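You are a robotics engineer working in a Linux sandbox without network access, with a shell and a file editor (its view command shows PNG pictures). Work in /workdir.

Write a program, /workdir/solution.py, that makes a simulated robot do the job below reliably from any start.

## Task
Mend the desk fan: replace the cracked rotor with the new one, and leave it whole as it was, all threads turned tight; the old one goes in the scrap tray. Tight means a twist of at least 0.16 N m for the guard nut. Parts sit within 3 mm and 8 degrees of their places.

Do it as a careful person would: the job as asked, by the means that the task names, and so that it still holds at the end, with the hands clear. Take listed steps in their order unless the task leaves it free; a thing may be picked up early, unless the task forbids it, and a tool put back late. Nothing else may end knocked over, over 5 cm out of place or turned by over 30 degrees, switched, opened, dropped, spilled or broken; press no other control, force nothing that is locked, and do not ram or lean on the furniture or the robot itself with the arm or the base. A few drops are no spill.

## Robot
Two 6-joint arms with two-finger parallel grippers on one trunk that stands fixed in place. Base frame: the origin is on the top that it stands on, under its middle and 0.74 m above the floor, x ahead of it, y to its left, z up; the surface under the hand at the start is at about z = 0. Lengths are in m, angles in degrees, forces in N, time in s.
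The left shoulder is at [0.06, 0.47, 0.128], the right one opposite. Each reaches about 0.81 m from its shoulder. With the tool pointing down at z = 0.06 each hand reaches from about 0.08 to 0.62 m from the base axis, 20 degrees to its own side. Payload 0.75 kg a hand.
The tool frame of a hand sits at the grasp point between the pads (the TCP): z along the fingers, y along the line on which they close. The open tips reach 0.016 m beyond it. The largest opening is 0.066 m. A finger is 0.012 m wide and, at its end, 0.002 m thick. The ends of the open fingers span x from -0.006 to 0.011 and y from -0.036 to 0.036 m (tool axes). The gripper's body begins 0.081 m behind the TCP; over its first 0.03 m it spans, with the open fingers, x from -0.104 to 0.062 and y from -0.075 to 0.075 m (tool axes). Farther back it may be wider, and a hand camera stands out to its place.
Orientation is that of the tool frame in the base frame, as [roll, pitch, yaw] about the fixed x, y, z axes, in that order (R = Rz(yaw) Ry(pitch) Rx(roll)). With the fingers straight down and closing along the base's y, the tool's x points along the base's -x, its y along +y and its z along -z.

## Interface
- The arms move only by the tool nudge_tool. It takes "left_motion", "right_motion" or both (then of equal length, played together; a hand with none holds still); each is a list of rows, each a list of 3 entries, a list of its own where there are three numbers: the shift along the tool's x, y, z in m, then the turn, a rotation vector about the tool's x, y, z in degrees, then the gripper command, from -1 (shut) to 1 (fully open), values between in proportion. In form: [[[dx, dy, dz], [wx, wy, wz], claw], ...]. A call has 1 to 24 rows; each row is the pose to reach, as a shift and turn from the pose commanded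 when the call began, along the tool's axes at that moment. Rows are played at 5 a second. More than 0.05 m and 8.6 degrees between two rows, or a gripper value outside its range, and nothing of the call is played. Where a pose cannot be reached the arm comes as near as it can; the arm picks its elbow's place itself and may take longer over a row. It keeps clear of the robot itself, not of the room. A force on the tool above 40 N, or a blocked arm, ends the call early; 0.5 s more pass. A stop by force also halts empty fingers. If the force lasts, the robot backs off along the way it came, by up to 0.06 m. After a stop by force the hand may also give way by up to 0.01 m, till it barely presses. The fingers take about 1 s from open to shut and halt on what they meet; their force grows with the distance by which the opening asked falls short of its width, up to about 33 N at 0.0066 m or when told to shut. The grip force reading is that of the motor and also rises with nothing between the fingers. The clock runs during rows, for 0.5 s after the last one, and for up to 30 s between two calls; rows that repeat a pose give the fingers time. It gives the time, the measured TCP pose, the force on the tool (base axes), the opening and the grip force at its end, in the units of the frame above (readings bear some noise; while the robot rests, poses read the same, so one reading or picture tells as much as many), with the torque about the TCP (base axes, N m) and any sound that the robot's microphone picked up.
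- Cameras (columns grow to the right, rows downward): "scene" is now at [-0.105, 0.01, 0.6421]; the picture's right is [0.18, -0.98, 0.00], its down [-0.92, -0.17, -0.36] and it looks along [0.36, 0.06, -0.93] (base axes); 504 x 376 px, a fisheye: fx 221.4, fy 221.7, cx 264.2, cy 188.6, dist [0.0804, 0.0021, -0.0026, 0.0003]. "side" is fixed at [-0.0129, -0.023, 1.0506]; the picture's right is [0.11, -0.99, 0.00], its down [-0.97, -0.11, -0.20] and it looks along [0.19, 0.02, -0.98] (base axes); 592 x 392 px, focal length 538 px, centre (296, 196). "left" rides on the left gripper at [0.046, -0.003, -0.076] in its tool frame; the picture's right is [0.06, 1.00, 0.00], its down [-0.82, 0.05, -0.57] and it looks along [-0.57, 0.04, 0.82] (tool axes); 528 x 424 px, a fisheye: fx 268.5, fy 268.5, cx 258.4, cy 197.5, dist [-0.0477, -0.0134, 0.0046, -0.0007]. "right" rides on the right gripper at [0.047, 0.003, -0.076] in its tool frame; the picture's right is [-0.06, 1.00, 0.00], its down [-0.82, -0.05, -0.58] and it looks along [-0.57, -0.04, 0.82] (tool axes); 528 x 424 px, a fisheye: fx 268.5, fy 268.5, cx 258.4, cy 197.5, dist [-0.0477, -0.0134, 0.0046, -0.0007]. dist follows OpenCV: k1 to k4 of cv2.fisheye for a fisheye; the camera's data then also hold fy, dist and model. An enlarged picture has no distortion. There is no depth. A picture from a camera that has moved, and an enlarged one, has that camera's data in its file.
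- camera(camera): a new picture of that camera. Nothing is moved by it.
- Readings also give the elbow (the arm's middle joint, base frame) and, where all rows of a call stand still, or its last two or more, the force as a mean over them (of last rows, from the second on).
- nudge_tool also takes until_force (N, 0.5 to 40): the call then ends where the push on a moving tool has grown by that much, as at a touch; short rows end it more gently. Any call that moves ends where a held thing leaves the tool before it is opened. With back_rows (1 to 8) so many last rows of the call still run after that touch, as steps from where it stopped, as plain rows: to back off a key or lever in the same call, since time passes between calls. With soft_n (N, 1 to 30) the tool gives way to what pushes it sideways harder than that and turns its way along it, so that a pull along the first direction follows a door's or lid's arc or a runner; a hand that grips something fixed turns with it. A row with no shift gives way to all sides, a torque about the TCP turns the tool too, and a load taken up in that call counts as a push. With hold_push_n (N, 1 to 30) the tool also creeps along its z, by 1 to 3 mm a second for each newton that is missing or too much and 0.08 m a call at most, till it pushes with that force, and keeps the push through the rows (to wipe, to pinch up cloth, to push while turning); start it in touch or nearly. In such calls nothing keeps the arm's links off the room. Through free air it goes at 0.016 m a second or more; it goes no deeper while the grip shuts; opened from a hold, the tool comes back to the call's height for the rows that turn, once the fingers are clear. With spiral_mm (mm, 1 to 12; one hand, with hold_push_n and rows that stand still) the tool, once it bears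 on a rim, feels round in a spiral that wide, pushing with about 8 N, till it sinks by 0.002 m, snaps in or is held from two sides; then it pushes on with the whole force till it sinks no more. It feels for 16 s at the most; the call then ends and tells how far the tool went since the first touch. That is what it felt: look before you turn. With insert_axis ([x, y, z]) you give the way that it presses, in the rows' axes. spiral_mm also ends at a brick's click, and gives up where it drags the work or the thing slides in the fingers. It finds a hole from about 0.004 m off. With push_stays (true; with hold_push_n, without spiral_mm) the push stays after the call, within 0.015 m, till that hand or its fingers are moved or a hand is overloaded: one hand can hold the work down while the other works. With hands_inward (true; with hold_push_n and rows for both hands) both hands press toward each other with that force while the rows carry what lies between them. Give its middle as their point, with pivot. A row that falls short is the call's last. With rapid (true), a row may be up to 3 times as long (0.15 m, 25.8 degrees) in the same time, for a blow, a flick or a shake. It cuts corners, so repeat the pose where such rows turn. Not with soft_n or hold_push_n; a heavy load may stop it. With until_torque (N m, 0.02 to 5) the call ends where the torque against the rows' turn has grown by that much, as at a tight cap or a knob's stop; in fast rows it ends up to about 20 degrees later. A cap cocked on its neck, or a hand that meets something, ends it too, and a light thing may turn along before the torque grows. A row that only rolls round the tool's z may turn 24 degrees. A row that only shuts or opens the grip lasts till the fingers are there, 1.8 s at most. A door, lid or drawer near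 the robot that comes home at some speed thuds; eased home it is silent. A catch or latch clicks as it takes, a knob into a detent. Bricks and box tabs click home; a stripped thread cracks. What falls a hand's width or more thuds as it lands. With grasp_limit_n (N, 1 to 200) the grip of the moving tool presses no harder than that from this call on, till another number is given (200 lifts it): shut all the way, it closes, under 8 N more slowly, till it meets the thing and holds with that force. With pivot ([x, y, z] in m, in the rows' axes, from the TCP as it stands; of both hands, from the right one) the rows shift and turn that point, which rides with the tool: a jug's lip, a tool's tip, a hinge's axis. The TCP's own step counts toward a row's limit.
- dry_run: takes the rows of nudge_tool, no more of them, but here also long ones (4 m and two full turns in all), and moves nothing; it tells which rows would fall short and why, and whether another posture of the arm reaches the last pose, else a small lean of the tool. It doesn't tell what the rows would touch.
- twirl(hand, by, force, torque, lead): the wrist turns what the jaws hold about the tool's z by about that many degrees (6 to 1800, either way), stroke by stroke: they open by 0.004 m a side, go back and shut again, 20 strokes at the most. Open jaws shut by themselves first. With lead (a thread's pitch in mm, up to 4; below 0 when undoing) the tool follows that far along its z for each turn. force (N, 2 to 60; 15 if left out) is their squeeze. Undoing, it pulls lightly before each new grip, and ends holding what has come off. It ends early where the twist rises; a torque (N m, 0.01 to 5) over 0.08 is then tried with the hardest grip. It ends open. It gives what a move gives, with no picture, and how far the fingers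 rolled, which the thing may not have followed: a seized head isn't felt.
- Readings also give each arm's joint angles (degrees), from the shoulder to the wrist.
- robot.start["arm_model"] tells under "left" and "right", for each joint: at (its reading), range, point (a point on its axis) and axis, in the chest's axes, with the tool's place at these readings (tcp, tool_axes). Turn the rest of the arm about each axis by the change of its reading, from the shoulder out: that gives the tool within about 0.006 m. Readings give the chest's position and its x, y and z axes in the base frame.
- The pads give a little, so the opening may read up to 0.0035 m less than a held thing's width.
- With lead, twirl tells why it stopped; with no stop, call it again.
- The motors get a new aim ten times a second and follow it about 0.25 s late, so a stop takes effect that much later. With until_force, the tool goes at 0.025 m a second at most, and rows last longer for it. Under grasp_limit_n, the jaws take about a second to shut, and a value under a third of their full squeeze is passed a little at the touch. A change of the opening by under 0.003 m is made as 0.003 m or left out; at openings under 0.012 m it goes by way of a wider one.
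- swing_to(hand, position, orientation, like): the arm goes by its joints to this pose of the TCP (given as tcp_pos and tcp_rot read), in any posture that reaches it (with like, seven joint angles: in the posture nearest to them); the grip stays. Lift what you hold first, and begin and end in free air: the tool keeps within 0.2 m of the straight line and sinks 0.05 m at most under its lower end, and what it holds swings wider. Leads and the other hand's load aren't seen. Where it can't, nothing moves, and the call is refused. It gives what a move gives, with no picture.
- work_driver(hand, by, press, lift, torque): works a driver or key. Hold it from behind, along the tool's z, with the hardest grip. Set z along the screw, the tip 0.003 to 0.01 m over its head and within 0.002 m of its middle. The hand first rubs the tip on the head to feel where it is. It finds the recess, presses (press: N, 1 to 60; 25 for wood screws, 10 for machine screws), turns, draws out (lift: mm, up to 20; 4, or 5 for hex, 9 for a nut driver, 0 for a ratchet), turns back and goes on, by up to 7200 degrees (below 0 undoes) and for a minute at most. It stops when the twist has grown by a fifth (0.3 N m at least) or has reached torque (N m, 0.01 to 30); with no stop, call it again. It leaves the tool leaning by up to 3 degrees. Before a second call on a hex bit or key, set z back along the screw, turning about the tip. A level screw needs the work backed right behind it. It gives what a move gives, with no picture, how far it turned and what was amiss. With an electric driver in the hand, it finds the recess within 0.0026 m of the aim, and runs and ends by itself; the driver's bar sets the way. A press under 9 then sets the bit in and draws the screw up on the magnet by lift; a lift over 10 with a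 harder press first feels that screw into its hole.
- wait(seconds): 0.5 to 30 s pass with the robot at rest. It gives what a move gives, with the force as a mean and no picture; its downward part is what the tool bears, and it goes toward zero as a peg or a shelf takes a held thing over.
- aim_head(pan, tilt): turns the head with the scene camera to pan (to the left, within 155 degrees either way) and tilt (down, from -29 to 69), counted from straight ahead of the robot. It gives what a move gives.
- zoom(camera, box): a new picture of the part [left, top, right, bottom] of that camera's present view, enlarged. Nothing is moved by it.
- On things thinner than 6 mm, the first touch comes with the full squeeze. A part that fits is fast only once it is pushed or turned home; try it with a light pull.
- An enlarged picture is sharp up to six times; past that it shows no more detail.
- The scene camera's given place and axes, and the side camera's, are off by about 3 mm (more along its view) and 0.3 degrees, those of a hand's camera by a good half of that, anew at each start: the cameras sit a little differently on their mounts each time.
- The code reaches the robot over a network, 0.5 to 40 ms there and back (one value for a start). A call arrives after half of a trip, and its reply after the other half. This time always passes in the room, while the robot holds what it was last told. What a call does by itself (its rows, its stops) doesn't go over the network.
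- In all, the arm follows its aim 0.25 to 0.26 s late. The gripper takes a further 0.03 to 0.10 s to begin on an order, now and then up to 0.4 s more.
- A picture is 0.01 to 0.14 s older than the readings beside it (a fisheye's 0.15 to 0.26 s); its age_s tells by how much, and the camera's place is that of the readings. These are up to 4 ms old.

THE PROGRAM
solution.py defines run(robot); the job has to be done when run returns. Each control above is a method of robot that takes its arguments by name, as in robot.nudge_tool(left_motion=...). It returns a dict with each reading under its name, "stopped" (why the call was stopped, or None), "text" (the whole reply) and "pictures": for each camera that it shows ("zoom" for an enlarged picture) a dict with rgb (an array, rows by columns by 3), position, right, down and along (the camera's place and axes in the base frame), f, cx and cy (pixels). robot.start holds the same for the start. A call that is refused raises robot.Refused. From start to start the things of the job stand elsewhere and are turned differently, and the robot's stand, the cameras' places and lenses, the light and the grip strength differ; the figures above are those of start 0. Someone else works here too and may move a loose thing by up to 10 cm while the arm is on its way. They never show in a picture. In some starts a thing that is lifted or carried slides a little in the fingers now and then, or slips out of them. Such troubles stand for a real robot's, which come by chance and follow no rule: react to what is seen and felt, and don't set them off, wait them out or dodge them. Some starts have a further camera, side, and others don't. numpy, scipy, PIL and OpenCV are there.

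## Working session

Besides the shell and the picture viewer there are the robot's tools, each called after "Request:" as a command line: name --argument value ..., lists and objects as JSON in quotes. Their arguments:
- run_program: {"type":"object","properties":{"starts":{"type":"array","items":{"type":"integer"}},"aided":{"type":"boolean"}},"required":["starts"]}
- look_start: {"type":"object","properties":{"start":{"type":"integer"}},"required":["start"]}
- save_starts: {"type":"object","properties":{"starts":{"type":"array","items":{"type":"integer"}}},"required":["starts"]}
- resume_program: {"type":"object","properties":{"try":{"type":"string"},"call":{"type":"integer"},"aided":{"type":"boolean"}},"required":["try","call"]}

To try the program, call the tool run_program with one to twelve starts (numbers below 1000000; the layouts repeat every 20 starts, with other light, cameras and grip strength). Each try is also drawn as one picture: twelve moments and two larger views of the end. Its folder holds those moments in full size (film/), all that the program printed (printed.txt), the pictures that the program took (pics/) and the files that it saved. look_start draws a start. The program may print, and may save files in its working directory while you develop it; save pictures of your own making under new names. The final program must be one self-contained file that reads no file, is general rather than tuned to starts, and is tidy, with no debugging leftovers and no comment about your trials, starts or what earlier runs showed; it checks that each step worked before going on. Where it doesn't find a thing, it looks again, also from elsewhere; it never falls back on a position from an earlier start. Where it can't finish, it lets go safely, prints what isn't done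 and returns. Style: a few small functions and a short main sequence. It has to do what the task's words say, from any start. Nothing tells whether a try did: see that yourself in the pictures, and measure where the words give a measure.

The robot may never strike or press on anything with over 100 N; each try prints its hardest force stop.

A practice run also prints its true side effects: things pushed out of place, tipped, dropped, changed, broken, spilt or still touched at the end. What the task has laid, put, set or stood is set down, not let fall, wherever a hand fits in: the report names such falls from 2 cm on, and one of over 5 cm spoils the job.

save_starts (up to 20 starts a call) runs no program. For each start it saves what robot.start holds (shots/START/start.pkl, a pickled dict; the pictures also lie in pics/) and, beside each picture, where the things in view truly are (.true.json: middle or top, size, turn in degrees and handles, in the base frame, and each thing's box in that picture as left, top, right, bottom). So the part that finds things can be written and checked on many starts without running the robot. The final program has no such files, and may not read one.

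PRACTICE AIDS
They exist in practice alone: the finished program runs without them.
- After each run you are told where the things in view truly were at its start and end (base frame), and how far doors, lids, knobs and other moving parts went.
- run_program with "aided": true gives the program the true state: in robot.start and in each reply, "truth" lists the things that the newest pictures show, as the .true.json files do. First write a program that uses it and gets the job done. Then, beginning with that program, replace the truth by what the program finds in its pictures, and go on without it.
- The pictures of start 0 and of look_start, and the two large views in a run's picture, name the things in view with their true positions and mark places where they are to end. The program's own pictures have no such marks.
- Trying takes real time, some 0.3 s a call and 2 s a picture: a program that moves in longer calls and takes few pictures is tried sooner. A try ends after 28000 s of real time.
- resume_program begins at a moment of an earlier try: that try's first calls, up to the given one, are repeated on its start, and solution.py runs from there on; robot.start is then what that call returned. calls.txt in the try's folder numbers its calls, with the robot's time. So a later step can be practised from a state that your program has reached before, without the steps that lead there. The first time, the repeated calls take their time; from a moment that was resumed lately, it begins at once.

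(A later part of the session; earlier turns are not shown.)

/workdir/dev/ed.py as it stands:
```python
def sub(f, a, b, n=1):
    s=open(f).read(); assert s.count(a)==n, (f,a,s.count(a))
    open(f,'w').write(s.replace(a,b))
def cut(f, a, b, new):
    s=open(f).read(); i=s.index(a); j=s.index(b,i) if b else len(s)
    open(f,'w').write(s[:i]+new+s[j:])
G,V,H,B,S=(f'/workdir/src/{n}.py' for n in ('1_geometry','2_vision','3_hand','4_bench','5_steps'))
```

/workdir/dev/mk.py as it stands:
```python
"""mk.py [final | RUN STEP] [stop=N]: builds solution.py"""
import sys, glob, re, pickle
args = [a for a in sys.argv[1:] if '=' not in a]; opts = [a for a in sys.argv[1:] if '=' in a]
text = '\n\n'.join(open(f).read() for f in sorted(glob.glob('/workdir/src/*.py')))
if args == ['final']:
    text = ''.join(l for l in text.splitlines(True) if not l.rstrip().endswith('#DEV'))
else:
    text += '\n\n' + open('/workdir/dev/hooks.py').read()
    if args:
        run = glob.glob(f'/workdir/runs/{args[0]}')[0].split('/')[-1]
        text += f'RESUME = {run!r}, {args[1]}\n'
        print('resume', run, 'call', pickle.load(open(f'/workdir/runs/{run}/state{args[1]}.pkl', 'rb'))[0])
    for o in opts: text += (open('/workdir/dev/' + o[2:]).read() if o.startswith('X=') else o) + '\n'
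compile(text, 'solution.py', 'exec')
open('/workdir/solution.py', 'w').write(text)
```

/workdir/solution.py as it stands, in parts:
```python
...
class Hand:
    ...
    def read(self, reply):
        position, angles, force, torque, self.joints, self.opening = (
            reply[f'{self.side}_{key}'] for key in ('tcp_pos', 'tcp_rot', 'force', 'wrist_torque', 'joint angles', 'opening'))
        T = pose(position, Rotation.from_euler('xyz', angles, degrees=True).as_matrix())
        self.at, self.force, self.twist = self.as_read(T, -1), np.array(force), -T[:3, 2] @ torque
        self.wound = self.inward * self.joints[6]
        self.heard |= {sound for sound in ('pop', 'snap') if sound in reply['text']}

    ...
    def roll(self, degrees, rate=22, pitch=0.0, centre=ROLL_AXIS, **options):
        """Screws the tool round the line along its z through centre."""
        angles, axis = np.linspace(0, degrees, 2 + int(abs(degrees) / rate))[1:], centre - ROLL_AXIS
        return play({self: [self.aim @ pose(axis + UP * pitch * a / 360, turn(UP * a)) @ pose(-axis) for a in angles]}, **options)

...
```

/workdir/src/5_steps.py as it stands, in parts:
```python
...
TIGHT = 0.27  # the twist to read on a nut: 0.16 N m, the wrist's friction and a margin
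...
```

```bash
cd /workdir; cat src/5_steps.py
```

```text
# ---------------------------------------------------------------- Handling

SEATED = 90  # a nut that stops with more degrees than this to go has snagged
TIGHT = 0.27  # the twist to read on a nut: 0.16 N m, the wrist's friction and a margin
CLAMPED = 0.19  # a nut that takes more twist than this has not left its seat yet
FREE = THREAD + 140  # how far a nut is undone before it is lifted
SEAT = pose(UP * -0.034)  # the rotor's pose in the fan's frame
FOOT = 0.06  # the radius of the fan's foot
FARTHEST = 0.54  # from its shoulder, of a hand that stands upright over the fan
# Points on the outside of a gripper: on its body, and on the open fingers.
BULK = np.array([*product(np.linspace(-0.115, 0.062, 5), (-0.075, 0, 0.075), (-0.066, -0.13)), (0, 0.03, 0.01), (0, -0.03, 0.01)])
PROBES = np.array([(0, 0, 0), (1, 0, 0), (-0.5, 0.87, 0), (-0.5, -0.87, 0)])  # the ways to feel for a fit


def close_in(hand, part, T, goal, heights):
    """Brings the load, or the empty tool, down by these heights over goal, which is given in the part's frame.
    Gives the part's pose as measured on the way."""
    level = part.size > BROAD and tilt_of(T) < 3
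    hand.travel(above(T @ goal, heights[0]))
    T = hand.measure(part, T, 0.025, 12, 0.012, 4)
    if level:
        T = hand.level_by(T)
    for height in heights[1:]:
        hand.settle(above(T @ goal, height), 0.0007 + height / 20)
        T = hand.measure(part, T)
    return T


def grasp_of(part, lean=0):
    """The tool's pose on a part, in that part's frame."""
    return pose(UP * (part.grip - 0.016)) @ hand_down(90, lean) @ pose((-0.002, 0, -0.016))


def take(hand, part, T, grasp):
    hand.spread(part.width + 0.022)
    T = close_in(hand, part, T, grasp, (0.06, 0.02))
    hand.settle(T @ grasp)
    hand.shut(part.width)
    hand.carry(part, T)
    hand.lift(0.02)
    hand.check_load()


def pick_up(hand, part, T, lean=0):
    askew = hand.heading(T) - bearing(T[:, 1])
    rest = wrapped(askew, part.period)
    take(hand, part, T @ spin(askew - rest), spin(0 if part is GUARD else rest) @ grasp_of(part, lean))


def set_down(hand, spot, holder=None):
    """Stands the load on spot. A part that is to hold it there is measured on the way."""
    T = hand.facing(above(spot, hand.load.rest))
    hand.travel(above(T, 0.046))
    if holder:
        T[:2, 3] = hand.measure(holder, spot, 0.02, 6, 0.012, 4)[:2, 3]
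        hand.settle(above(T, 0.046), 0.004)
    hand.check_load()
    hand.settle(above(T, 0.024), 0.004)
    hand.touch_down()
    log('  down', f1(offset(hand.at @ hand.held, T) * K6), hand.force)  #DEV
    hand.release()
    watch(hand, True)  #DEV


def fetch(bench, hand, part, T, seat, lean=0):
    """Picks up the part at T for its seat in the open fan, and gives the fan's pose. The part will hide the fan, so
    the empty hand measures that first."""
    hand.spread(OPEN)
    fan = close_in(hand, HOUSING, bench.fan, seat @ grasp_of(part, lean), (0.06, 0.03))
    tilt = hand.tilt
    pick_up(hand, part, T, lean)
    hand.set_tilt(tilt)
    return fan


def back_off(bench, hand):
    """Frees a hand that is down at the work. Its load comes along if it is loose."""
    if hand.load and abs(hand.opening - hand.load.width) > 0.004:
        hand.unload()
    if hand.at[2, 3] < LOW and hand.load:
        hand.relax()
        try:
            hand.lift(0.03)
        except Trouble:
            hand.release()
    elif hand.at[2, 3] < LOW:
        hand.release()


def clear_away(bench):
    """Lets go of the fan, stands what the hands carry on the mat, and parks them."""
    for hand in bench.hands:
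        works(bench, 'backing off', back_off, hand)
    bench.sync()
    for hand in bench.hands:
        if hand.load:
            set_down(hand, bench.free_spot(hand, GUARD_ROOM if hand.load.size > BROAD else NUT_ROOM))
            hand.park()


def land(hand, part, T, goal, height, stalls, probe=(0, 0, 0)):
    """Lowers the load from that height onto goal, shifted by probe. Gives the part's pose, and how far from goal the
    load is seen to rest."""
    hand.heard = set()
    hand.settle(above(T @ goal, height + 0.003), 0.0012)
    T = hand.measure(part, T, rise=0.001, tilt=0.3)
    hand.settle(above(T @ goal @ pose(probe), height), 0.0007)
    for high in (0.0025, 0.0035, 0.0045):
        hand.touch_down(stalls)
        if 'snap' in hand.heard:
            return T, 0.0
        hand.check_load()
        gap = (hand.at @ hand.held - T @ goal)[2, 3]
        log('  gap %.1f' % (gap * 1000))  #DEV
        if gap < high:
            T = hand.measure(part, above(T, gap - 0.0006), rise=0.0003, tilt=0.3)
            log('  misfit', f1(hand.at[:3, :3].T @ (hand.at @ hand.held - T @ goal)[:3, 3] * 1000), hand.force)  #DEV
            watch(hand, True)  #DEV
            return T, apart(hand.at @ hand.held, T @ goal)
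    return T, gap


# ---------------------------------------------------------------- The fan's place

def slide_fan(bench, step):
    """Shifts and turns the covered fan by the guard's knob."""
    hand, grasp = bench.nearer_hand(bench.fan), grasp_of(GUARD)
    hand.spread(GUARD.width + 0.022)
    hand.settle(close_in(hand, bench.outline(), bench.fan, grasp, (0.06, 0.02)) @ grasp)
    hand.shut(GUARD.width)
    end = moved(hand.at, step)
    for _ in range(2):
        hand.follow([moved(hand.aim, offset(end, hand.at) * [1, 1, 0, 0, 0, 1])], 0.004)
        log('  slid', f1(step * K6), f1(offset(hand.at, end) * K6), hand.force)  #DEV
        watch(hand, True)  #DEV
    hand.release()
    bench.find_fan()


def draw_near(bench):
    """Slides the fan as little as need be, if a hand could not stand upright on a stud or on the knob."""
    def beyond(fan):
        return max(bench.nearer_hand(fan).reach(fan), *(bench.hand_at(x).reach(fan @ pose((x, 0, 0))) for x in (-STUD, STUD))) - FARTHEST
    if beyond(bench.fan) > 0:
        steps = [np.array([0.007 * x, 0.007 * y, 0, 0, 0, 4 * a]) for x, y, a in product(range(-4, 5), repeat=3)]
        slide_fan(bench, min(steps, key=lambda s: 5 * max(beyond(moved(bench.fan, s)), -0.015) + norm([*s[:2], s[5] / 600])))


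def put_back(bench):
    """Slides the fan back toward where it stood, if the work has moved it much."""
    step = offset(bench.home, bench.fan)
    if norm(step[:2]) > 0.025 or abs(step[5]) > 15:
        slide_fan(bench, 0.7 * step)
    bench.park()


# ---------------------------------------------------------------- The nuts
# A lug's frame is the fan's, moved to the stud.

def lift_off(bench, hand, x, lug):
    """Lifts the nut in the fingers and carries it, if the fan is seen to stay behind; else puts it back."""
    part, start, aim = behind(about(bench.outline(studs=[-x]), x), pose(UP * 0.016), 0.016), hand.at, hand.aim
    lug = pose((*start[:2, 3], lug[2, 3]), lug[:3, :3])
    hand.lift(0.026)
    view, rise = hand.look(), (hand.at - start)[2, 3]
    tipped = pose((*hand.at[:2, 3], lug[2, 3] + rise), lug[:3, :3] @ turn([0, -np.sign(x) * np.degrees(rise / (STUD + FOOT)), 0]))
    standing, hanging = (fit(view, part, T, 0.01, 18, 0.004, 3)[1] for T in (lug, tipped))
    log('  behind', 'standing %.2f hanging %.2f' % (standing, hanging))  #DEV
    watch(hand, True)  #DEV
    if standing < max(hanging, 0.5):
        hand.follow([aim], 0.004)
        raise Trouble('the nut is still on its thread')
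    hand.carry(NUT, hand.at @ inv(pose(UP * NUT.grip) @ hand_down(0)))
    bench.on_fan.remove(x)


def reach_nut(bench, hand, x):
    """Brings the open fingers round the nut on the stud at x; gives the pose of its lug."""
    grasp = pose(UP * (NUT.grip + bench.height(x))) @ hand_down(90)
    hand.spread(NUT.width + 0.02)
    lug = close_in(hand, about(bench.outline(), x), bench.fan @ pose((x, 0, 0)), grasp, (0.06, 0.025))
    if fit(hand.look(), NUT, above(lug, bench.height(x)), 0.004)[1] < FAIR:
        bench.on_fan.remove(x)
        raise Trouble('the nut is not on its stud')
    hand.settle(lug @ grasp, 0.003)
    return lug


def stroke(bench, x, degrees, rate=22, **options):
    """Centres on the nut at x, takes it with the wrist wound back, and turns it; above 0 does it up. Gives the turn
    made. Undoing, it pulls lightly, or the rising nut would rock the fan and walk it over the mat."""
    hand = bench.hand_at(x)
    hand.relax()
    hand.spread(NUT.width + 0.013)
    nut = hand.at[:3, 3] - UP * NUT.grip
    hand.follow([hand.raised(hand.aim, 2.5)])
    hand.wind((140 if degrees > 0 else -WOUND) - degrees)
    nut = hand.measure(NUT, pose(nut) @ spin(bearing(hand.at[:, 0])), 0.008)
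    hand.settle(above(nut, NUT.grip) @ hand_down(180) @ pose(-ROLL_AXIS))
    hand.shut(NUT.width)
    if degrees < 0:
        hand.follow([hand.pushing(hand.aim, 6 * UP)])
    start = hand.wound
    try:
        hand.roll(degrees, rate, PITCH, **options)
    finally:
        bench.undone[x] -= hand.wound - start
    log('  stroke', '%.0f' % degrees, 'j7', hand.wound, 'twist %.2f' % hand.twist, f1(hand.at[:3, 3] * 1000), hand.opening, hand.force)  #DEV
    if hand.opening < NUT.width - 0.002:
        raise Trouble('the nut slides out of the fingers')
    return hand.wound - start


def tighten(hand):
    """Turns on by small steps; whether the twist comes up to TIGHT. The fingers open at that twist, so that the wrist
    cannot turn the nut back."""
    for _ in range(15):
        hand.roll(2)
        log('  tighten', hand.wound, 'twist %.2f' % hand.twist, hand.opening)  #DEV
        if hand.twist > TIGHT:
            hand.spread(NUT.width + 0.014)
            return True
    return False


def unscrew(bench, x):
    """Turns the nut off its thread, ending on a full stroke. If it is to be tried again, it gets two strokes more."""
    for _ in range(16):
        stroke(bench, x, -min(20 + (FREE - 20 - bench.undone[x]) % (2 * WOUND), 2 * WOUND))
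        if bench.hand_at(x).twist < -CLAMPED:
            bench.undone[x] = 0
        if bench.undone[x] > FREE - 20:
            bench.undone[x] = FREE - 4 * WOUND
            return
    raise Trouble('the nut does not come loose')


def remove_nut(bench, x):
    hand = bench.hand_at(x)
    if x in bench.on_fan:
        draw_near(bench)
        spot = bench.free_spot(hand, NUT_ROOM)
        lug = reach_nut(bench, hand, x)
        unscrew(bench, x)
        lift_off(bench, hand, x, lug)
        set_down(hand, spot)
    if bench.search(NUT_LIES, hand=hand)[1][2, 3] > 0.05:
        stand_nut(bench, hand)


def handy(bench, hand, T):
    """Whether the tool at T suits the arm and keeps clear of the fan."""
    points = apply(T, BULK)
    clear = np.all((points[:, 2] > 0.105) | (norm(points[:, :2] - bench.fan[:2, 3], axis=1) > 0.105))
    return clear and hand.at_ease(T) and abs(wrapped(hand.heading(T) - bearing(-T[:, 0]))) < 140


def ways_to_take(bench, hand, lie, T):
    """The hand's grasps on a nut that lies so, each with the turn in which it can then let the nut go. Those that
    leave it nearest to upright come first."""
    yaws = (0, 180) if lie.period else np.add((0, 45, -45, 90, -90, 135, -135), hand.heading(T) - bearing(T[:, 1]))
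    grasps = [(spin(yaw) @ grasp_of(lie, lean), lean) for lean in (0, 33, -33) for yaw in yaws]
    ways = [(hand, grasp, pose(rotation=(hand_down(0, end) @ inv(grasp))[:3, :3]))
            for grasp, lean in grasps if handy(bench, hand, T @ grasp) for end in (lean, 0, 47)]
    return sorted(ways, key=lambda way: round(tilt_of(way[2] @ tipped(90 * NUT_LIES.index(lie)))))


def stand_nut(bench, hand):
    """Sees that a nut stands on the mat where the hand can take it from straight above; gives its pose and that grasp.
    One that has fallen over or is hard to reach is first moved to a free spot by either hand, and righted."""
    for _ in range(6):
        lie, T = bench.search(NUT_LIES, hand=hand)
        ways = ways_to_take(bench, hand, lie, T) or ways_to_take(bench, hand.other, lie, T)
        log('  lie', NUT_LIES.index(lie), f1(T[:3, 3] * 1000), ways and (ways[0][0].side, round(180 - tilt_of(ways[0][1])), round(tilt_of(ways[0][2] @ tipped(90 * NUT_LIES.index(lie))))))  #DEV
        if ways:
            helper, grasp, tip = ways[0]
            if helper is hand and lie is NUT and tilt_of(grasp) > 179 and T[2, 3] < 0.05:
                return T, grasp
            spot = bench.free_spot(hand, LEANING_ROOM, helper)
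            take(helper, lie, T, grasp)
            helper.carry(placed(lie, tip), helper.at @ helper.held @ inv(tip))
            set_down(helper, spot)
        elif apart(T, bench.fan) < 0.14:
            slide_fan(bench, offset(bench.fan, T) * [1, 1, 0, 0, 0, 0] * 0.03 / apart(T, bench.fan))
        else:
            raise Trouble('the nut lies out of reach')
    raise Trouble('the nut does not stay upright')


def find_stud(hand, part, lug):
    """Gives the lug's pose, and in its frame that of the nut on the stud's tip, with the wrist wound back. The guard
    has play on the studs, so the stud itself is measured, with the nut held aside."""
    tip = inv(lug) @ hand.facing(above(lug, 0.006), [-WOUND])
    hand.settle(pose(0.015 * (UP - hand.at[:3, 0])) @ lug @ tip, 0.0015)
    lug = hand.measure(part, lug, rise=0.002, tilt=0.5)
    stud, quality = fit(hand.look(), BARE_STUD, lug, BARE_STUD.slack, rise=0.0001)
    log('  stud', f1((stud - lug)[:3, 3] * 1000), 'tool', f1(hand.at[:3, :3].T @ (stud - lug)[:3, 3] * 1000), 'q %.2f' % quality)  #DEV
    return lug, pose(apply(inv(lug), stud[:3, 3])) @ tip if quality > GOOD else tip


def start_nut(bench, hand, x):
    """Sets the nut that the hand carries on the stud at x, and gives it its first turn."""
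    part, lug = about(bench.outline(), x), bench.fan @ pose((x, 0, 0))
    across = hand.facing(above(lug, 0.006), [hand.heading(lug) - bearing(lug[:, 1])])
    lug = close_in(hand, part, lug, inv(lug) @ across, (0.06, 0.03))
    hand.wind(-WOUND)
    for _ in range(4):
        lug, miss = land(hand, part, *find_stud(hand, part, lug), 0.007, 1)
        if miss < 0.0025:
            break
        hand.lift(0.008)
    else:
        raise Trouble('the nut does not go on its stud')
    hand.follow([hand.pushing(hand.aim, -2 * UP)], 0.003)
    centre = hand.held[:3, 3]
    hand.unload()
    bench.on_fan.add(x)
    bench.undone[x] = THREAD - 2 * WOUND
    hand.roll(WOUND - hand.wound, 8, PITCH, centre)
    return lug


def fit_nut(bench, x):
    hand = bench.hand_at(x)
    if x in bench.on_fan:
        draw_near(bench)
        lug = reach_nut(bench, hand, x)
    else:
        nut, grasp = stand_nut(bench, hand)
        draw_near(bench)
        take(hand, NUT, nut, grasp)
        lug = start_nut(bench, hand, x)
    while (turned := stroke(bench, x, 280, 12, until_torque=0.14)) > 270:
        if bench.undone[x] < -THREAD / 2:
            bench.undone[x] = 0
            lift_off(bench, hand, x, lug)
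            raise Trouble('the nut has missed its thread')
    tight = bench.undone[x] < SEATED and tighten(hand)
    log('  undone', bench.undone[x])  #DEV
    hand.release()
    watch(hand, True)  #DEV
    if bench.undone[x] > SEATED and turned < 140:
        bench.find_fan()
        remove_nut(bench, x)
    if not tight:
        raise Trouble('the nut does not get tight on its seat')


# ---------------------------------------------------------------- The guard

def remove_guard(bench):
    """Lays the guard flat on the mat, unless it lies there; gives its pose."""
    for _ in range(3):
        guard = bench.find(GUARD, bench.fan)
        if guard[2, 3] < 0.01:
            return guard
        hand = bench.nearer_hand(guard)
        spot = bench.free_spot(hand, GUARD_ROOM)
        take(hand, GUARD, guard, grasp_of(GUARD))
        set_down(hand, spot)
    raise Trouble('the guard does not stay on the mat')


def fit_guard(bench):
    guard = remove_guard(bench)
    hand = min(bench.hands, key=lambda hand: max(hand.reach(guard), hand.reach(bench.fan)))
    fan = fetch(bench, hand, GUARD, guard, np.eye(4))
    hand.travel(above(fan, 0.05))
    hand.check_load()
    for probe in 0.001 * PROBES:
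        hand.settle(above(fan, 0.03), 0.001)
        fan = hand.measure(HOUSING, fan, 0.004, 0, 0.001, 0.3)
        hand.settle(above(fan @ pose(probe), 0.015), 0.0007)
        hand.touch_down()
        hand.check_load()
        log('  rel', f1(offset(hand.at @ hand.held, fan) * K6), hand.force)  #DEV
        if (hand.at @ hand.held - fan)[2, 3] < 0.007:
            break
    else:
        raise Trouble('the guard stands on its studs')
    hand.release()
    guard = inv(fan) @ hand.measure(GUARD, fan, 0.01, 6, 0.01, 4)
    log('  rel', f1(offset(guard, np.eye(4)) * K6))  #DEV
    watch(hand, True)  #DEV
    if guard[2, 3] > 0.004 or tilt_of(guard) > 2:
        raise Trouble('the guard is not down over its studs')


# ---------------------------------------------------------------- The rotors

def pulling_grasps(bench):
    """The right hand's grasp on the housing's wall, clear of the lugs and the switch, and the left hand's on the hub."""
    wall, hub = pose((0.0725, -0.009, -0.019)) @ hand_down(90, -40) @ pose(-UP * 0.016), SEAT @ spin(-32) @ grasp_of(OLD_ROTOR, 25)
    pairs = [(spin(a) @ wall, spin(a) @ hub) for a in (-60, 30, -40, -120) if abs(wrapped(bearing(bench.fan[:, 0]) + a + 138)) < 48]
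    return min(pairs, key=lambda pair: sum(hand.lean_for(above(bench.fan @ T, 0.02))**2 for hand, T in zip((bench.right, bench.left), pair)))


def pull_rotor(bench):
    """The right hand pinches the housing's wall and bears down while the left draws the rotor off its shaft."""
    holder, puller = bench.right, bench.left
    wall, hub = pulling_grasps(bench)
    holder.spread(OPEN)
    fan = close_in(holder, HOUSING, bench.fan, wall, (0.06, 0.03))
    holder.spread(0.016)
    holder.settle(fan @ wall, 0.0015)
    holder.shut(0.004)
    watch(holder, True)  #DEV
    puller.spread(OLD_ROTOR.width + 0.02)
    fan = close_in(puller, HOUSING, bench.fan, hub, (0.07, 0.03))
    rotor = puller.measure(OLD_ROTOR, fan @ SEAT, 0.002, 60, 0.001, 0.5)
    puller.settle(fan @ hub)
    puller.shut(OLD_ROTOR.width)
    start, hold, pull, puller.heard = puller.at, holder.aim, puller.pushing(puller.aim, puller.force * [0.5, 0.5, 0]), set()
    for force in range(8, 50, 3):
        play({holder: [holder.pushing(hold, -min(force + 4, 17) * UP)] * 2, puller: [puller.pushing(pull, force * UP)] * 2})
        log('  pull', force, f1(offset(puller.at, start) * K6), puller.force, '|', f1(offset(holder.at, hold) * K6), holder.force)  #DEV
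        if 'pop' in puller.heard or (puller.at - start)[2, 3] > 0.015:
            break
    if 'pop' not in puller.heard:
        play({holder: [hold] * 3, puller: [pull] * 3})
        raise Trouble('the rotor does not come off')
    puller.carry(OLD_ROTOR, puller.at @ inv(start) @ rotor)
    bench.on_fan.remove('cracked rotor')
    puller.follow([above(pull, 0.03)], 0.01)
    log('  popped', f1(offset(puller.at, start) * K6), puller.force)  #DEV
    holder.release()
    holder.follow([holder.aim @ pose(-UP * 0.04)])
    puller.lift(start[2, 3] + 0.055 - puller.at[2, 3])
    puller.check_load()


def scrap_rotor(bench):
    hand, tray = bench.left, bench.find(TRAY)
    if 'cracked rotor' in bench.on_fan:
        pull_rotor(bench)
    elif apart(rotor := bench.find(OLD_ROTOR, above(bench.fan @ SEAT, 0.008)), tray) > 0.03:
        pick_up(hand, OLD_ROTOR, rotor)
    if hand.load:
        set_down(hand, tray, TRAY)
    if apart(bench.find(OLD_ROTOR), bench.find(TRAY)) > 0.03:
        raise Trouble('the cracked rotor is not in the tray')


def press_home(hand, fan, seat):
    """Lowers the rotor onto its shaft, feeling round for it if need be, and presses until it snaps."""
    for probe in 0.002 * PROBES:
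        fan, miss = land(hand, HOUSING, fan, seat, 0.023, 2, probe)
        if miss < 0.0037:
            break
    else:
        raise Trouble('the rotor does not go on its shaft')
    start = hand.aim
    for force in range(3, 33, 3):
        if 'snap' in hand.heard:
            return
        hand.follow([hand.pushing(start, -force * UP)], 0.004)
        log('  press', force, f1(offset(hand.at, start) * K6), hand.force)  #DEV
    raise Trouble('the rotor does not snap home')


def fit_rotor(bench):
    hand = bench.right
    if 'new rotor' in bench.on_fan:
        return
    seat = SEAT @ spin(hand.heading(bench.fan) - bearing(bench.fan[:, 1]))
    fan = fetch(bench, hand, NEW_ROTOR, bench.find(NEW_ROTOR, above(bench.fan @ SEAT, 0.008)), seat, np.clip(150 * (hand.reach(bench.fan) - 0.5), 0, 20))
    seat = inv(fan) @ hand.facing(fan @ SEAT)
    hand.travel(above(fan @ seat, 0.06))
    hand.check_load()
    hand.settle(above(fan @ seat, 0.04), 0.002)
    fan = hand.measure(HOUSING, fan, rise=0.002, tilt=0.5)
    try:
        press_home(hand, fan, seat)
    finally:
        if 'snap' in hand.heard:
            hand.unload()
            bench.on_fan.add('new rotor')
    hand.release()
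    watch(hand, True)  #DEV


# ---------------------------------------------------------------- The job

STEPS = (('taking the right nut off', remove_nut, STUD), ('taking the left nut off', remove_nut, -STUD),
         ('taking the guard off', remove_guard), ('scrapping the cracked rotor', scrap_rotor),
         ('fitting the new rotor', fit_rotor), ('fitting the guard', fit_guard),
         ('doing up the right nut', fit_nut, STUD), ('doing up the left nut', fit_nut, -STUD),
         ('leaving the fan in its place', put_back))


def works(bench, name, action, *details):
    try:
        action(bench, *details)
        return True
    except (Trouble, bench.robot.Refused) as trouble:
        print(f'Trouble in {name}: {trouble}')
        log('TROUBLE', name, trouble)  #DEV
        return False


def attempt(bench, name, step, *details):
    """Tries a step up to five times, each time with free hands and a new look at the fan."""
    for _ in range(5):
        if works(bench, name, Bench.find_fan) and works(bench, name, step, *details):
            return True
        any(works(bench, 'clearing away', clear_away) for _ in range(3))
    return False


def run(robot):
    bench = Bench(robot)
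    first = restore(bench)  #DEV
    for done, step in enumerate(STEPS):
        if done < first: continue  #DEV
        snapshot(bench, done, step[0])  #DEV
        if not attempt(bench, *step):
            print('Not done:', ', '.join(name for name, *_ in STEPS[done:]))
            return
    print('The fan is mended.')
```

```bash
cd /workdir; cp -r src bak/src067; cat > /tmp/e.py <<'EOF'
exec(open('dev/ed.py').read())
sub(S, '''    """Turns on by small steps; whether the twist comes up to TIGHT. The fingers open at that twist, so that the wrist
    cannot turn the nut back."""
    for _ in range(15):
        hand.roll(2)
''', '''    """Turns on by small steps; whether the twist comes up to TIGHT and stays there. The fingers open at that twist,
    so that the wrist cannot turn the nut back."""
    for _ in range(16):
        before = hand.twist
        hand.roll(2)
''', 1)
sub(S, "        if hand.twist > TIGHT:\n", "        if min(before, hand.twist) > TIGHT:\n", 1)
EOF
python3 /tmp/e.py; grep -n -A12 "^def tighten" src/5_steps.py; python3 dev/mk.py; tail -5 solution.py; cat dev/sum.py
```

```text
214:def tighten(hand):
215-    """Turns on by small steps; whether the twist comes up to TIGHT and stays there. The fingers open at that twist,
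216-    so that the wrist cannot turn the nut back."""
217-    for _ in range(16):
218-        before = hand.twist
219-        hand.roll(2)
220-        log('  tighten', hand.wound, 'twist %.2f' % hand.twist, hand.opening)  #DEV
221-        if min(before, hand.twist) > TIGHT:
222-            hand.spread(NUT.width + 0.014)
223-            return True
224-    return False
225-
226-
        import traceback; log(traceback.format_exc()); print('CRASH', TAPE.n, traceback.format_exc().strip().split('\n')[-1][:200])
        for c in ('scene', 'left', 'right'): TAPE.camera(camera=c)
def camera_pose(picture):
    axes = np.array([picture['right'], picture['down'], picture['along']]).T
    return pose(picture['position'], Rotation.from_matrix(axes).as_matrix())
"""sum.py RUNPREFIX: key numbers of each try"""
import sys, glob, re
for d in sorted(glob.glob(f'/workdir/runs/{sys.argv[1]}*'), key=lambda d: (d.split('_')[0], int(d.split('start')[1]))):
    L = open(d + '/log.txt').read().split('\n'); out = []; low = []; tw = []
    for i, l in enumerate(L):
        if 'heard: pop' in l: out.append('pop@' + L[i + 1].split()[3])
        if 'heard: snap' in l: out.append('snap@' + L[i + 1].split()[3])
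        elif 'heard' in l and 'pop' not in l: out.append('HEARD ' + l.split()[0] + l.split('heard')[1][:40])
        if 'tighten' in l: tw.append(l.split('twist ')[1].split()[0].replace('0.', '.'))
        if '  undone' in l: out.append('undone %.0f [%s]' % (float(l.split()[-1]), ' '.join(tw))); tw = []
        if 'TROUBLE' in l or 'XX' in l or '  lie ' in l: out.append('\n    ' + l.strip()[:150] + '\n   ')
        if 'passed its limit' in l: out.append('FORCE@' + l.split()[0])
        m = re.search(r'fit (.*) (\w) q ([\d.]+) n (\d+)', l)
        if m and float(m[3]) < .65: low.append(f'{l.split()[0]}:{m[1][-5:]}{m[2]}{m[3][1:]}')
    print(d.split('/')[-1], ' '.join(out)); 
    if len(sys.argv) > 2: print('    low', ' '.join(low))
```

Request:
run_program --starts '[70,71,72,73,74,75]' --aided true

```text
start 70: the program ran to its end; ended at 1074 s after 734 calls; force stops 0; side effects: none; picture: runs/068_start70/film.png
truly, at the start (base frame, m): desk fan middle [0.324, 0.072, 0.053], turned -89.0 degrees; fan guard middle [0.324, 0.072, 0.104], turned -89.0 degrees; new rotor middle [0.262, -0.215, 0.014], turned -103.0 degrees; guard nut middle [0.323, 0.162, 0.106], turned -89.0 degrees; guard nut middle [0.326, -0.018, 0.106], turned -89.0 degrees; cracked rotor middle [0.323, 0.07, 0.078], turned -89.0 degrees; scrap tray top [0.272, 0.305, 0.004], turned -85.0 degrees; scrap tray middle [0.272, 0.305, 0.015], turned -85.0 degrees; leaflet middle [0.554, 0.089, 0.133], turned -87.0 degrees
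truly, at the end (base frame, m): desk fan middle [0.327, 0.068, 0.053], turned -95.0 degrees; fan guard middle [0.327, 0.068, 0.104], turned -95.0 degrees; new rotor middle [0.325, 0.067, 0.078], turned -99.0 degrees; guard nut middle [0.334, 0.158, 0.106], turned 56.0 degrees; guard nut middle [0.32, -0.022, 0.107], turned 3.0 degrees; cracked rotor middle [0.271, 0.308, 0.018], turned -119.0 degrees; scrap tray top [0.272, 0.305, 0.004], turned -85.0 degrees; scrap tray middle [0.272, 0.305, 0.015], turned -85.0 degrees; leaflet middle [0.554, 0.089, 0.133], turned -87.0 degrees
The fan is mended.

start 71: the program ran to its end; ended at 1158 s after 752 calls; force stops 0; side effects: none; picture: runs/068_start71/film.png
truly, at the start (base frame, m): desk fan middle [0.236, -0.013, 0.053], turned -46.0 degrees; fan guard middle [0.236, -0.013, 0.104], turned -46.0 degrees; new rotor middle [0.419, -0.299, 0.014], turned -150.0 degrees; guard nut middle [0.173, 0.052, 0.106], turned -46.0 degrees; guard nut middle [0.298, -0.078, 0.106], turned -46.0 degrees; cracked rotor middle [0.236, -0.015, 0.078], turned -46.0 degrees; scrap tray top [0.163, 0.232, 0.004], turned -88.0 degrees; leaflet middle [0.535, 0.104, 0.133], turned -97.0 degrees; scrap tray middle [0.163, 0.232, 0.015], turned -88.0 degrees
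truly, at the end (base frame, m): desk fan middle [0.226, -0.009, 0.053], turned -40.0 degrees; fan guard middle [0.226, -0.008, 0.104], turned -40.0 degrees; new rotor middle [0.224, -0.011, 0.078], turned -100.0 degrees; guard nut middle [0.157, 0.049, 0.107], turned 92.0 degrees; guard nut middle [0.295, -0.067, 0.107], turned 45.0 degrees; cracked rotor middle [0.164, 0.237, 0.018], turned -152.0 degrees; scrap tray top [0.163, 0.231, 0.004], turned -88.0 degrees; scrap tray middle [0.163, 0.231, 0.015], turned -88.0 degrees; leaflet middle [0.535, 0.104, 0.133], turned -97.0 degrees
The fan is mended.

start 72: the program ran to its end; ended at 1126 s after 758 calls; force stops 0; side effects: none; picture: runs/068_start72/film.png
truly, at the start (base frame, m): desk fan middle [0.282, -0.047, 0.053], turned -74.0 degrees; fan guard middle [0.282, -0.047, 0.104], turned -74.0 degrees; new rotor middle [0.276, -0.275, 0.014], turned 128.0 degrees; guard nut middle [0.257, 0.039, 0.106], turned -74.0 degrees; guard nut middle [0.307, -0.133, 0.106], turned -74.0 degrees; cracked rotor middle [0.281, -0.049, 0.078], turned -74.0 degrees; scrap tray top [0.193, 0.225, 0.004], turned -80.0 degrees; leaflet middle [0.52, 0.004, 0.133], turned -91.0 degrees; scrap tray middle [0.193, 0.225, 0.015], turned -80.0 degrees
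truly, at the end (base frame, m): desk fan middle [0.267, -0.043, 0.053], turned -81.0 degrees; fan guard middle [0.267, -0.043, 0.104], turned -82.0 degrees; new rotor middle [0.267, -0.041, 0.078], turned 126.0 degrees; guard nut middle [0.254, 0.046, 0.107], turned 64.0 degrees; guard nut middle [0.281, -0.132, 0.107], turned 59.0 degrees; cracked rotor middle [0.193, 0.221, 0.018], turned -107.0 degrees; scrap tray top [0.193, 0.224, 0.004], turned -80.0 degrees; scrap tray middle [0.193, 0.224, 0.015], turned -80.0 degrees
Trouble in fitting the new rotor: the new rotor is not where it was
The fan is mended.

start 73: the program ran to its end; ended at 1064 s after 713 calls; force stops 0; side effects: none; picture: runs/068_start73/film.png
truly, at the start (base frame, m): desk fan middle [0.315, -0.054, 0.053], turned -105.0 degrees; fan guard middle [0.315, -0.054, 0.104], turned -105.0 degrees; new rotor middle [0.146, -0.257, 0.014], turned -1.0 degrees; guard nut middle [0.338, 0.033, 0.106], turned -105.0 degrees; guard nut middle [0.292, -0.141, 0.106], turned -105.0 degrees; cracked rotor middle [0.313, -0.056, 0.078], turned -105.0 degrees; scrap tray top [0.29, 0.213, 0.004], turned -99.0 degrees; leaflet middle [0.562, -0.047, 0.133], turned -90.0 degrees; scrap tray middle [0.29, 0.213, 0.015], turned -99.0 degrees
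truly, at the end (base frame, m): desk fan middle [0.32, -0.046, 0.053], turned -105.0 degrees; fan guard middle [0.321, -0.046, 0.104], turned -105.0 degrees; new rotor middle [0.321, -0.048, 0.078], turned -12.0 degrees; guard nut middle [0.344, 0.041, 0.107], turned 44.0 degrees; guard nut middle [0.296, -0.133, 0.107], turned 43.0 degrees; cracked rotor middle [0.29, 0.21, 0.018], turned -46.0 degrees; scrap tray top [0.29, 0.213, 0.004], turned -99.0 degrees; scrap tray middle [0.29, 0.213, 0.015], turned -99.0 degrees
The fan is mended.

start 74: the program ran to its end; ended at 1157 s after 760 calls; force stops 0; side effects: none; picture: runs/068_start74/film.png
truly, at the start (base frame, m): desk fan middle [0.367, 0.022, 0.053], turned -110.0 degrees; fan guard middle [0.367, 0.022, 0.104], turned -110.0 degrees; new rotor middle [0.346, -0.275, 0.014], turned -13.0 degrees; guard nut middle [0.398, 0.106, 0.106], turned -110.0 degrees; guard nut middle [0.337, -0.063, 0.106], turned -110.0 degrees; cracked rotor middle [0.365, 0.02, 0.078], turned -110.0 degrees; scrap tray top [0.347, 0.262, 0.004], turned -91.0 degrees; scrap tray middle [0.347, 0.262, 0.015], turned -91.0 degrees; leaflet middle [0.622, 0.042, 0.133], turned -90.0 degrees
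truly, at the end (base frame, m): desk fan middle [0.356, 0.033, 0.053], turned -110.0 degrees; fan guard middle [0.355, 0.032, 0.104], turned -110.0 degrees; new rotor middle [0.358, 0.031, 0.078], turned 9.0 degrees; guard nut middle [0.387, 0.117, 0.107], turned -79.0 degrees; guard nut middle [0.324, -0.052, 0.107], turned -20.0 degrees; cracked rotor middle [0.346, 0.259, 0.018], turned -30.0 degrees; scrap tray top [0.347, 0.262, 0.004], turned -91.0 degrees; scrap tray middle [0.347, 0.262, 0.015], turned -91.0 degrees
The fan is mended.

start 75: the program ran to its end; ended at 1179 s after 794 calls; force stops 2, the hardest at 40 N; side effects: none; picture: runs/068_start75/film.png
truly, at the start (base frame, m): desk fan middle [0.303, -0.092, 0.053], turned -102.0 degrees; fan guard middle [0.303, -0.092, 0.104], turned -102.0 degrees; new rotor middle [0.198, -0.312, 0.014], turned -120.0 degrees; guard nut middle [0.322, -0.004, 0.106], turned -102.0 degrees; guard nut middle [0.284, -0.18, 0.106], turned -102.0 degrees; cracked rotor middle [0.301, -0.094, 0.078], turned -102.0 degrees; scrap tray top [0.211, 0.193, 0.004], turned -122.0 degrees; leaflet middle [0.572, -0.091, 0.133], turned -82.0 degrees; scrap tray middle [0.211, 0.193, 0.015], turned -122.0 degrees
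truly, at the end (base frame, m): desk fan middle [0.312, -0.083, 0.053], turned -95.0 degrees; fan guard middle [0.313, -0.083, 0.104], turned -95.0 degrees; new rotor middle [0.31, -0.084, 0.078], turned -113.0 degrees; guard nut middle [0.319, 0.007, 0.107], turned 47.0 degrees; guard nut middle [0.304, -0.173, 0.107], turned 39.0 degrees; cracked rotor middle [0.211, 0.186, 0.018], turned -100.0 degrees; scrap tray top [0.211, 0.193, 0.004], turned -122.0 degrees; scrap tray middle [0.211, 0.193, 0.015], turned -122.0 degrees
Trouble in scrapping the cracked rotor: stopped in row 2 (left hand): the force on the tool passed its limit at 40 N (the readings are from after the stop); the commanded pose is now the measured one
Trouble in scrapping the cracked rotor: stopped in row 2 (left hand): the force on the tool passed its limit at 40 N (the readings are from after the stop); the commanded pose is now the measured one
The fan is mended.
```

```bash
cd /workdir; python3 dev/sum.py 068; grep -n -E "pull |popped|TROUBLE|heard|passed its" runs/068_start75/log.txt | cut -c1-220
```

```text
068_start70 pop@20 snap@9 
    479  675   lie 0 [165.1 -87.9 0.0] ('right', 0, 0)
    undone -4 [.05 .26 .32 .36] 
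    618  887   lie 0 [352.6 496.0 0.0] ('left', 0, 0)
    undone 5 [.20 .46 .34]
068_start71 pop@17 snap@9 
    495  727   lie 0 [242.8 -235.3 0.0] ('right', 0, 0)
    undone 13 [.18 .20 .19 .24 .27 .26 .30 .35] 
    622  926   lie 0 [4.3 184.7 0.0] ('left', 0, 0)
    undone 7 [.27 .30]
068_start72 pop@20 
    365  533 TROUBLE fitting the new rotor the new rotor is not where it was
    snap@9 
    491  694   lie 0 [381.0 -366.6 0.0] ('right', 0, 0)
    undone 4 [.02 .25 .32 .36] 
    613  890   lie 0 [51.8 172.7 0.0] ('left', 0, 0)
    undone -13 [.14 .39 .43]
068_start73 pop@11 snap@9 
    471  671   lie 0 [49.0 -187.3 0.0] ('right', 0, 0)
    undone 4 [.32 .45] 
    592  878   lie 0 [137.1 150.5 0.0] ('left', 0, 0)
    undone 9 [.18 .15 .23 .23 .25 .25 .24 .31 .32]
068_start74 pop@23 snap@9 
    504  734   lie 0 [162.0 -89.8 0.0] ('right', 0, 0)
    undone 11 [.16 .21 .19 .17 .20 .27 .28] 
    627  930   lie 0 [348.2 447.8 0.0] ('left', 0, 0)
    undone -102 [.15 .30 .34]
068_start75 FORCE@305 
    305  446 TROUBLE scrapping the cracked rotor stopped in row 2 (left hand): the force on the tool passed its limit at 40 N (the readings are from after
    FORCE@305 FORCE@351 
    351  519 TROUBLE scrapping the cracked rotor stopped in row 2 (left hand): the force on the tool passed its limit at 40 N (the readings are from after
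    FORCE@351 pop@17 snap@9 
    560  801   lie 0 [336.3 -314.8 0.0] ('right', 0, 0)
    undone 8 [.14 .32 .34] 
    677  991   lie 0 [0.4 191.9 0.0] ('left', 0, 0)
    undone 5 [.10 .31 .32]
155: 305  446   !! nudge_tool ['stopped in row 2 (left hand): the force on the tool passed its limit at 40 N (the readings are from after the stop); the commanded pose is now the measured one']
156: 305  446 TROUBLE scrapping the cracked rotor stopped in row 2 (left hand): the force on the tool passed its limit at 40 N (the readings are from after the stop); the commanded pose is now the measured one
172: 351  519   !! nudge_tool ['stopped in row 2 (left hand): the force on the tool passed its limit at 40 N (the readings are from after the stop); the commanded pose is now the measured one']
173: 351  519 TROUBLE scrapping the cracked rotor stopped in row 2 (left hand): the force on the tool passed its limit at 40 N (the readings are from after the stop); the commanded pose is now the measured one
189: 398  592   pull 8 [-0.1 0.4 0.0 0.1 0.2 0.2] [-1.6  0.9 -7.5] | [0.7 -2.1 -2.5 -0.5 0.7 -0.6] [ 1.1 -3.3 21.7]
190: 399  593   pull 11 [-0.6 1.2 0.3 0.5 0.3 0.1] [ 0.5 -2.4 -9.3] | [0.5 -2.1 -2.6 -0.3 0.2 0.1] [-2.5 -4.7 28.1]
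191: 400  594   pull 14 [-0.9 1.5 0.6 0.7 0.3 -0.0] [ -7.8  12.9 -18.3] | [0.1 -2.1 -2.7 -0.3 0.2 0.2] [ 4.6 -1.3 37. ]
192: 401  595   !! nudge_tool ['heard: pop']
193: 401  595   pull 17 [0.2 -0.3 7.8 0.0 0.2 -0.3] [ -3.3   7.  -11.3] | [0.8 -1.8 -2.8 -0.4 0.7 -0.8] [-0.9 -4.7 28.8]
194: 402  596   popped [-3.6 5.7 14.7 2.2 1.3 -0.4] [-8.1 14.4 -4. ]
253: 490  709   !! nudge_tool ['heard: snap']
```

```bash
cd /workdir; for d in runs/0[4-6]*; do [ -f $d/log.txt ] && grep -A1 "heard: pop" $d/log.txt | tail -1 | awk -v d=$d '{print d, $0}' | cut -c1-170; done | awk '{print $5}' | sort -n | uniq -c; grep -l "passed its limit" runs/0[4-6]*/log.txt
```

```text
      2 11
     20 14
     34 17
     28 20
     13 23
      4 26
      2 29
runs/050_start17/log.txt
runs/051_start0/log.txt
runs/051_start10/log.txt
runs/051_start2/log.txt
runs/055_start50/log.txt
runs/056_start77/log.txt
runs/057_start84/log.txt
runs/061_start64/log.txt
runs/061_start82/log.txt
runs/064_start3/log.txt
runs/068_start75/log.txt
```

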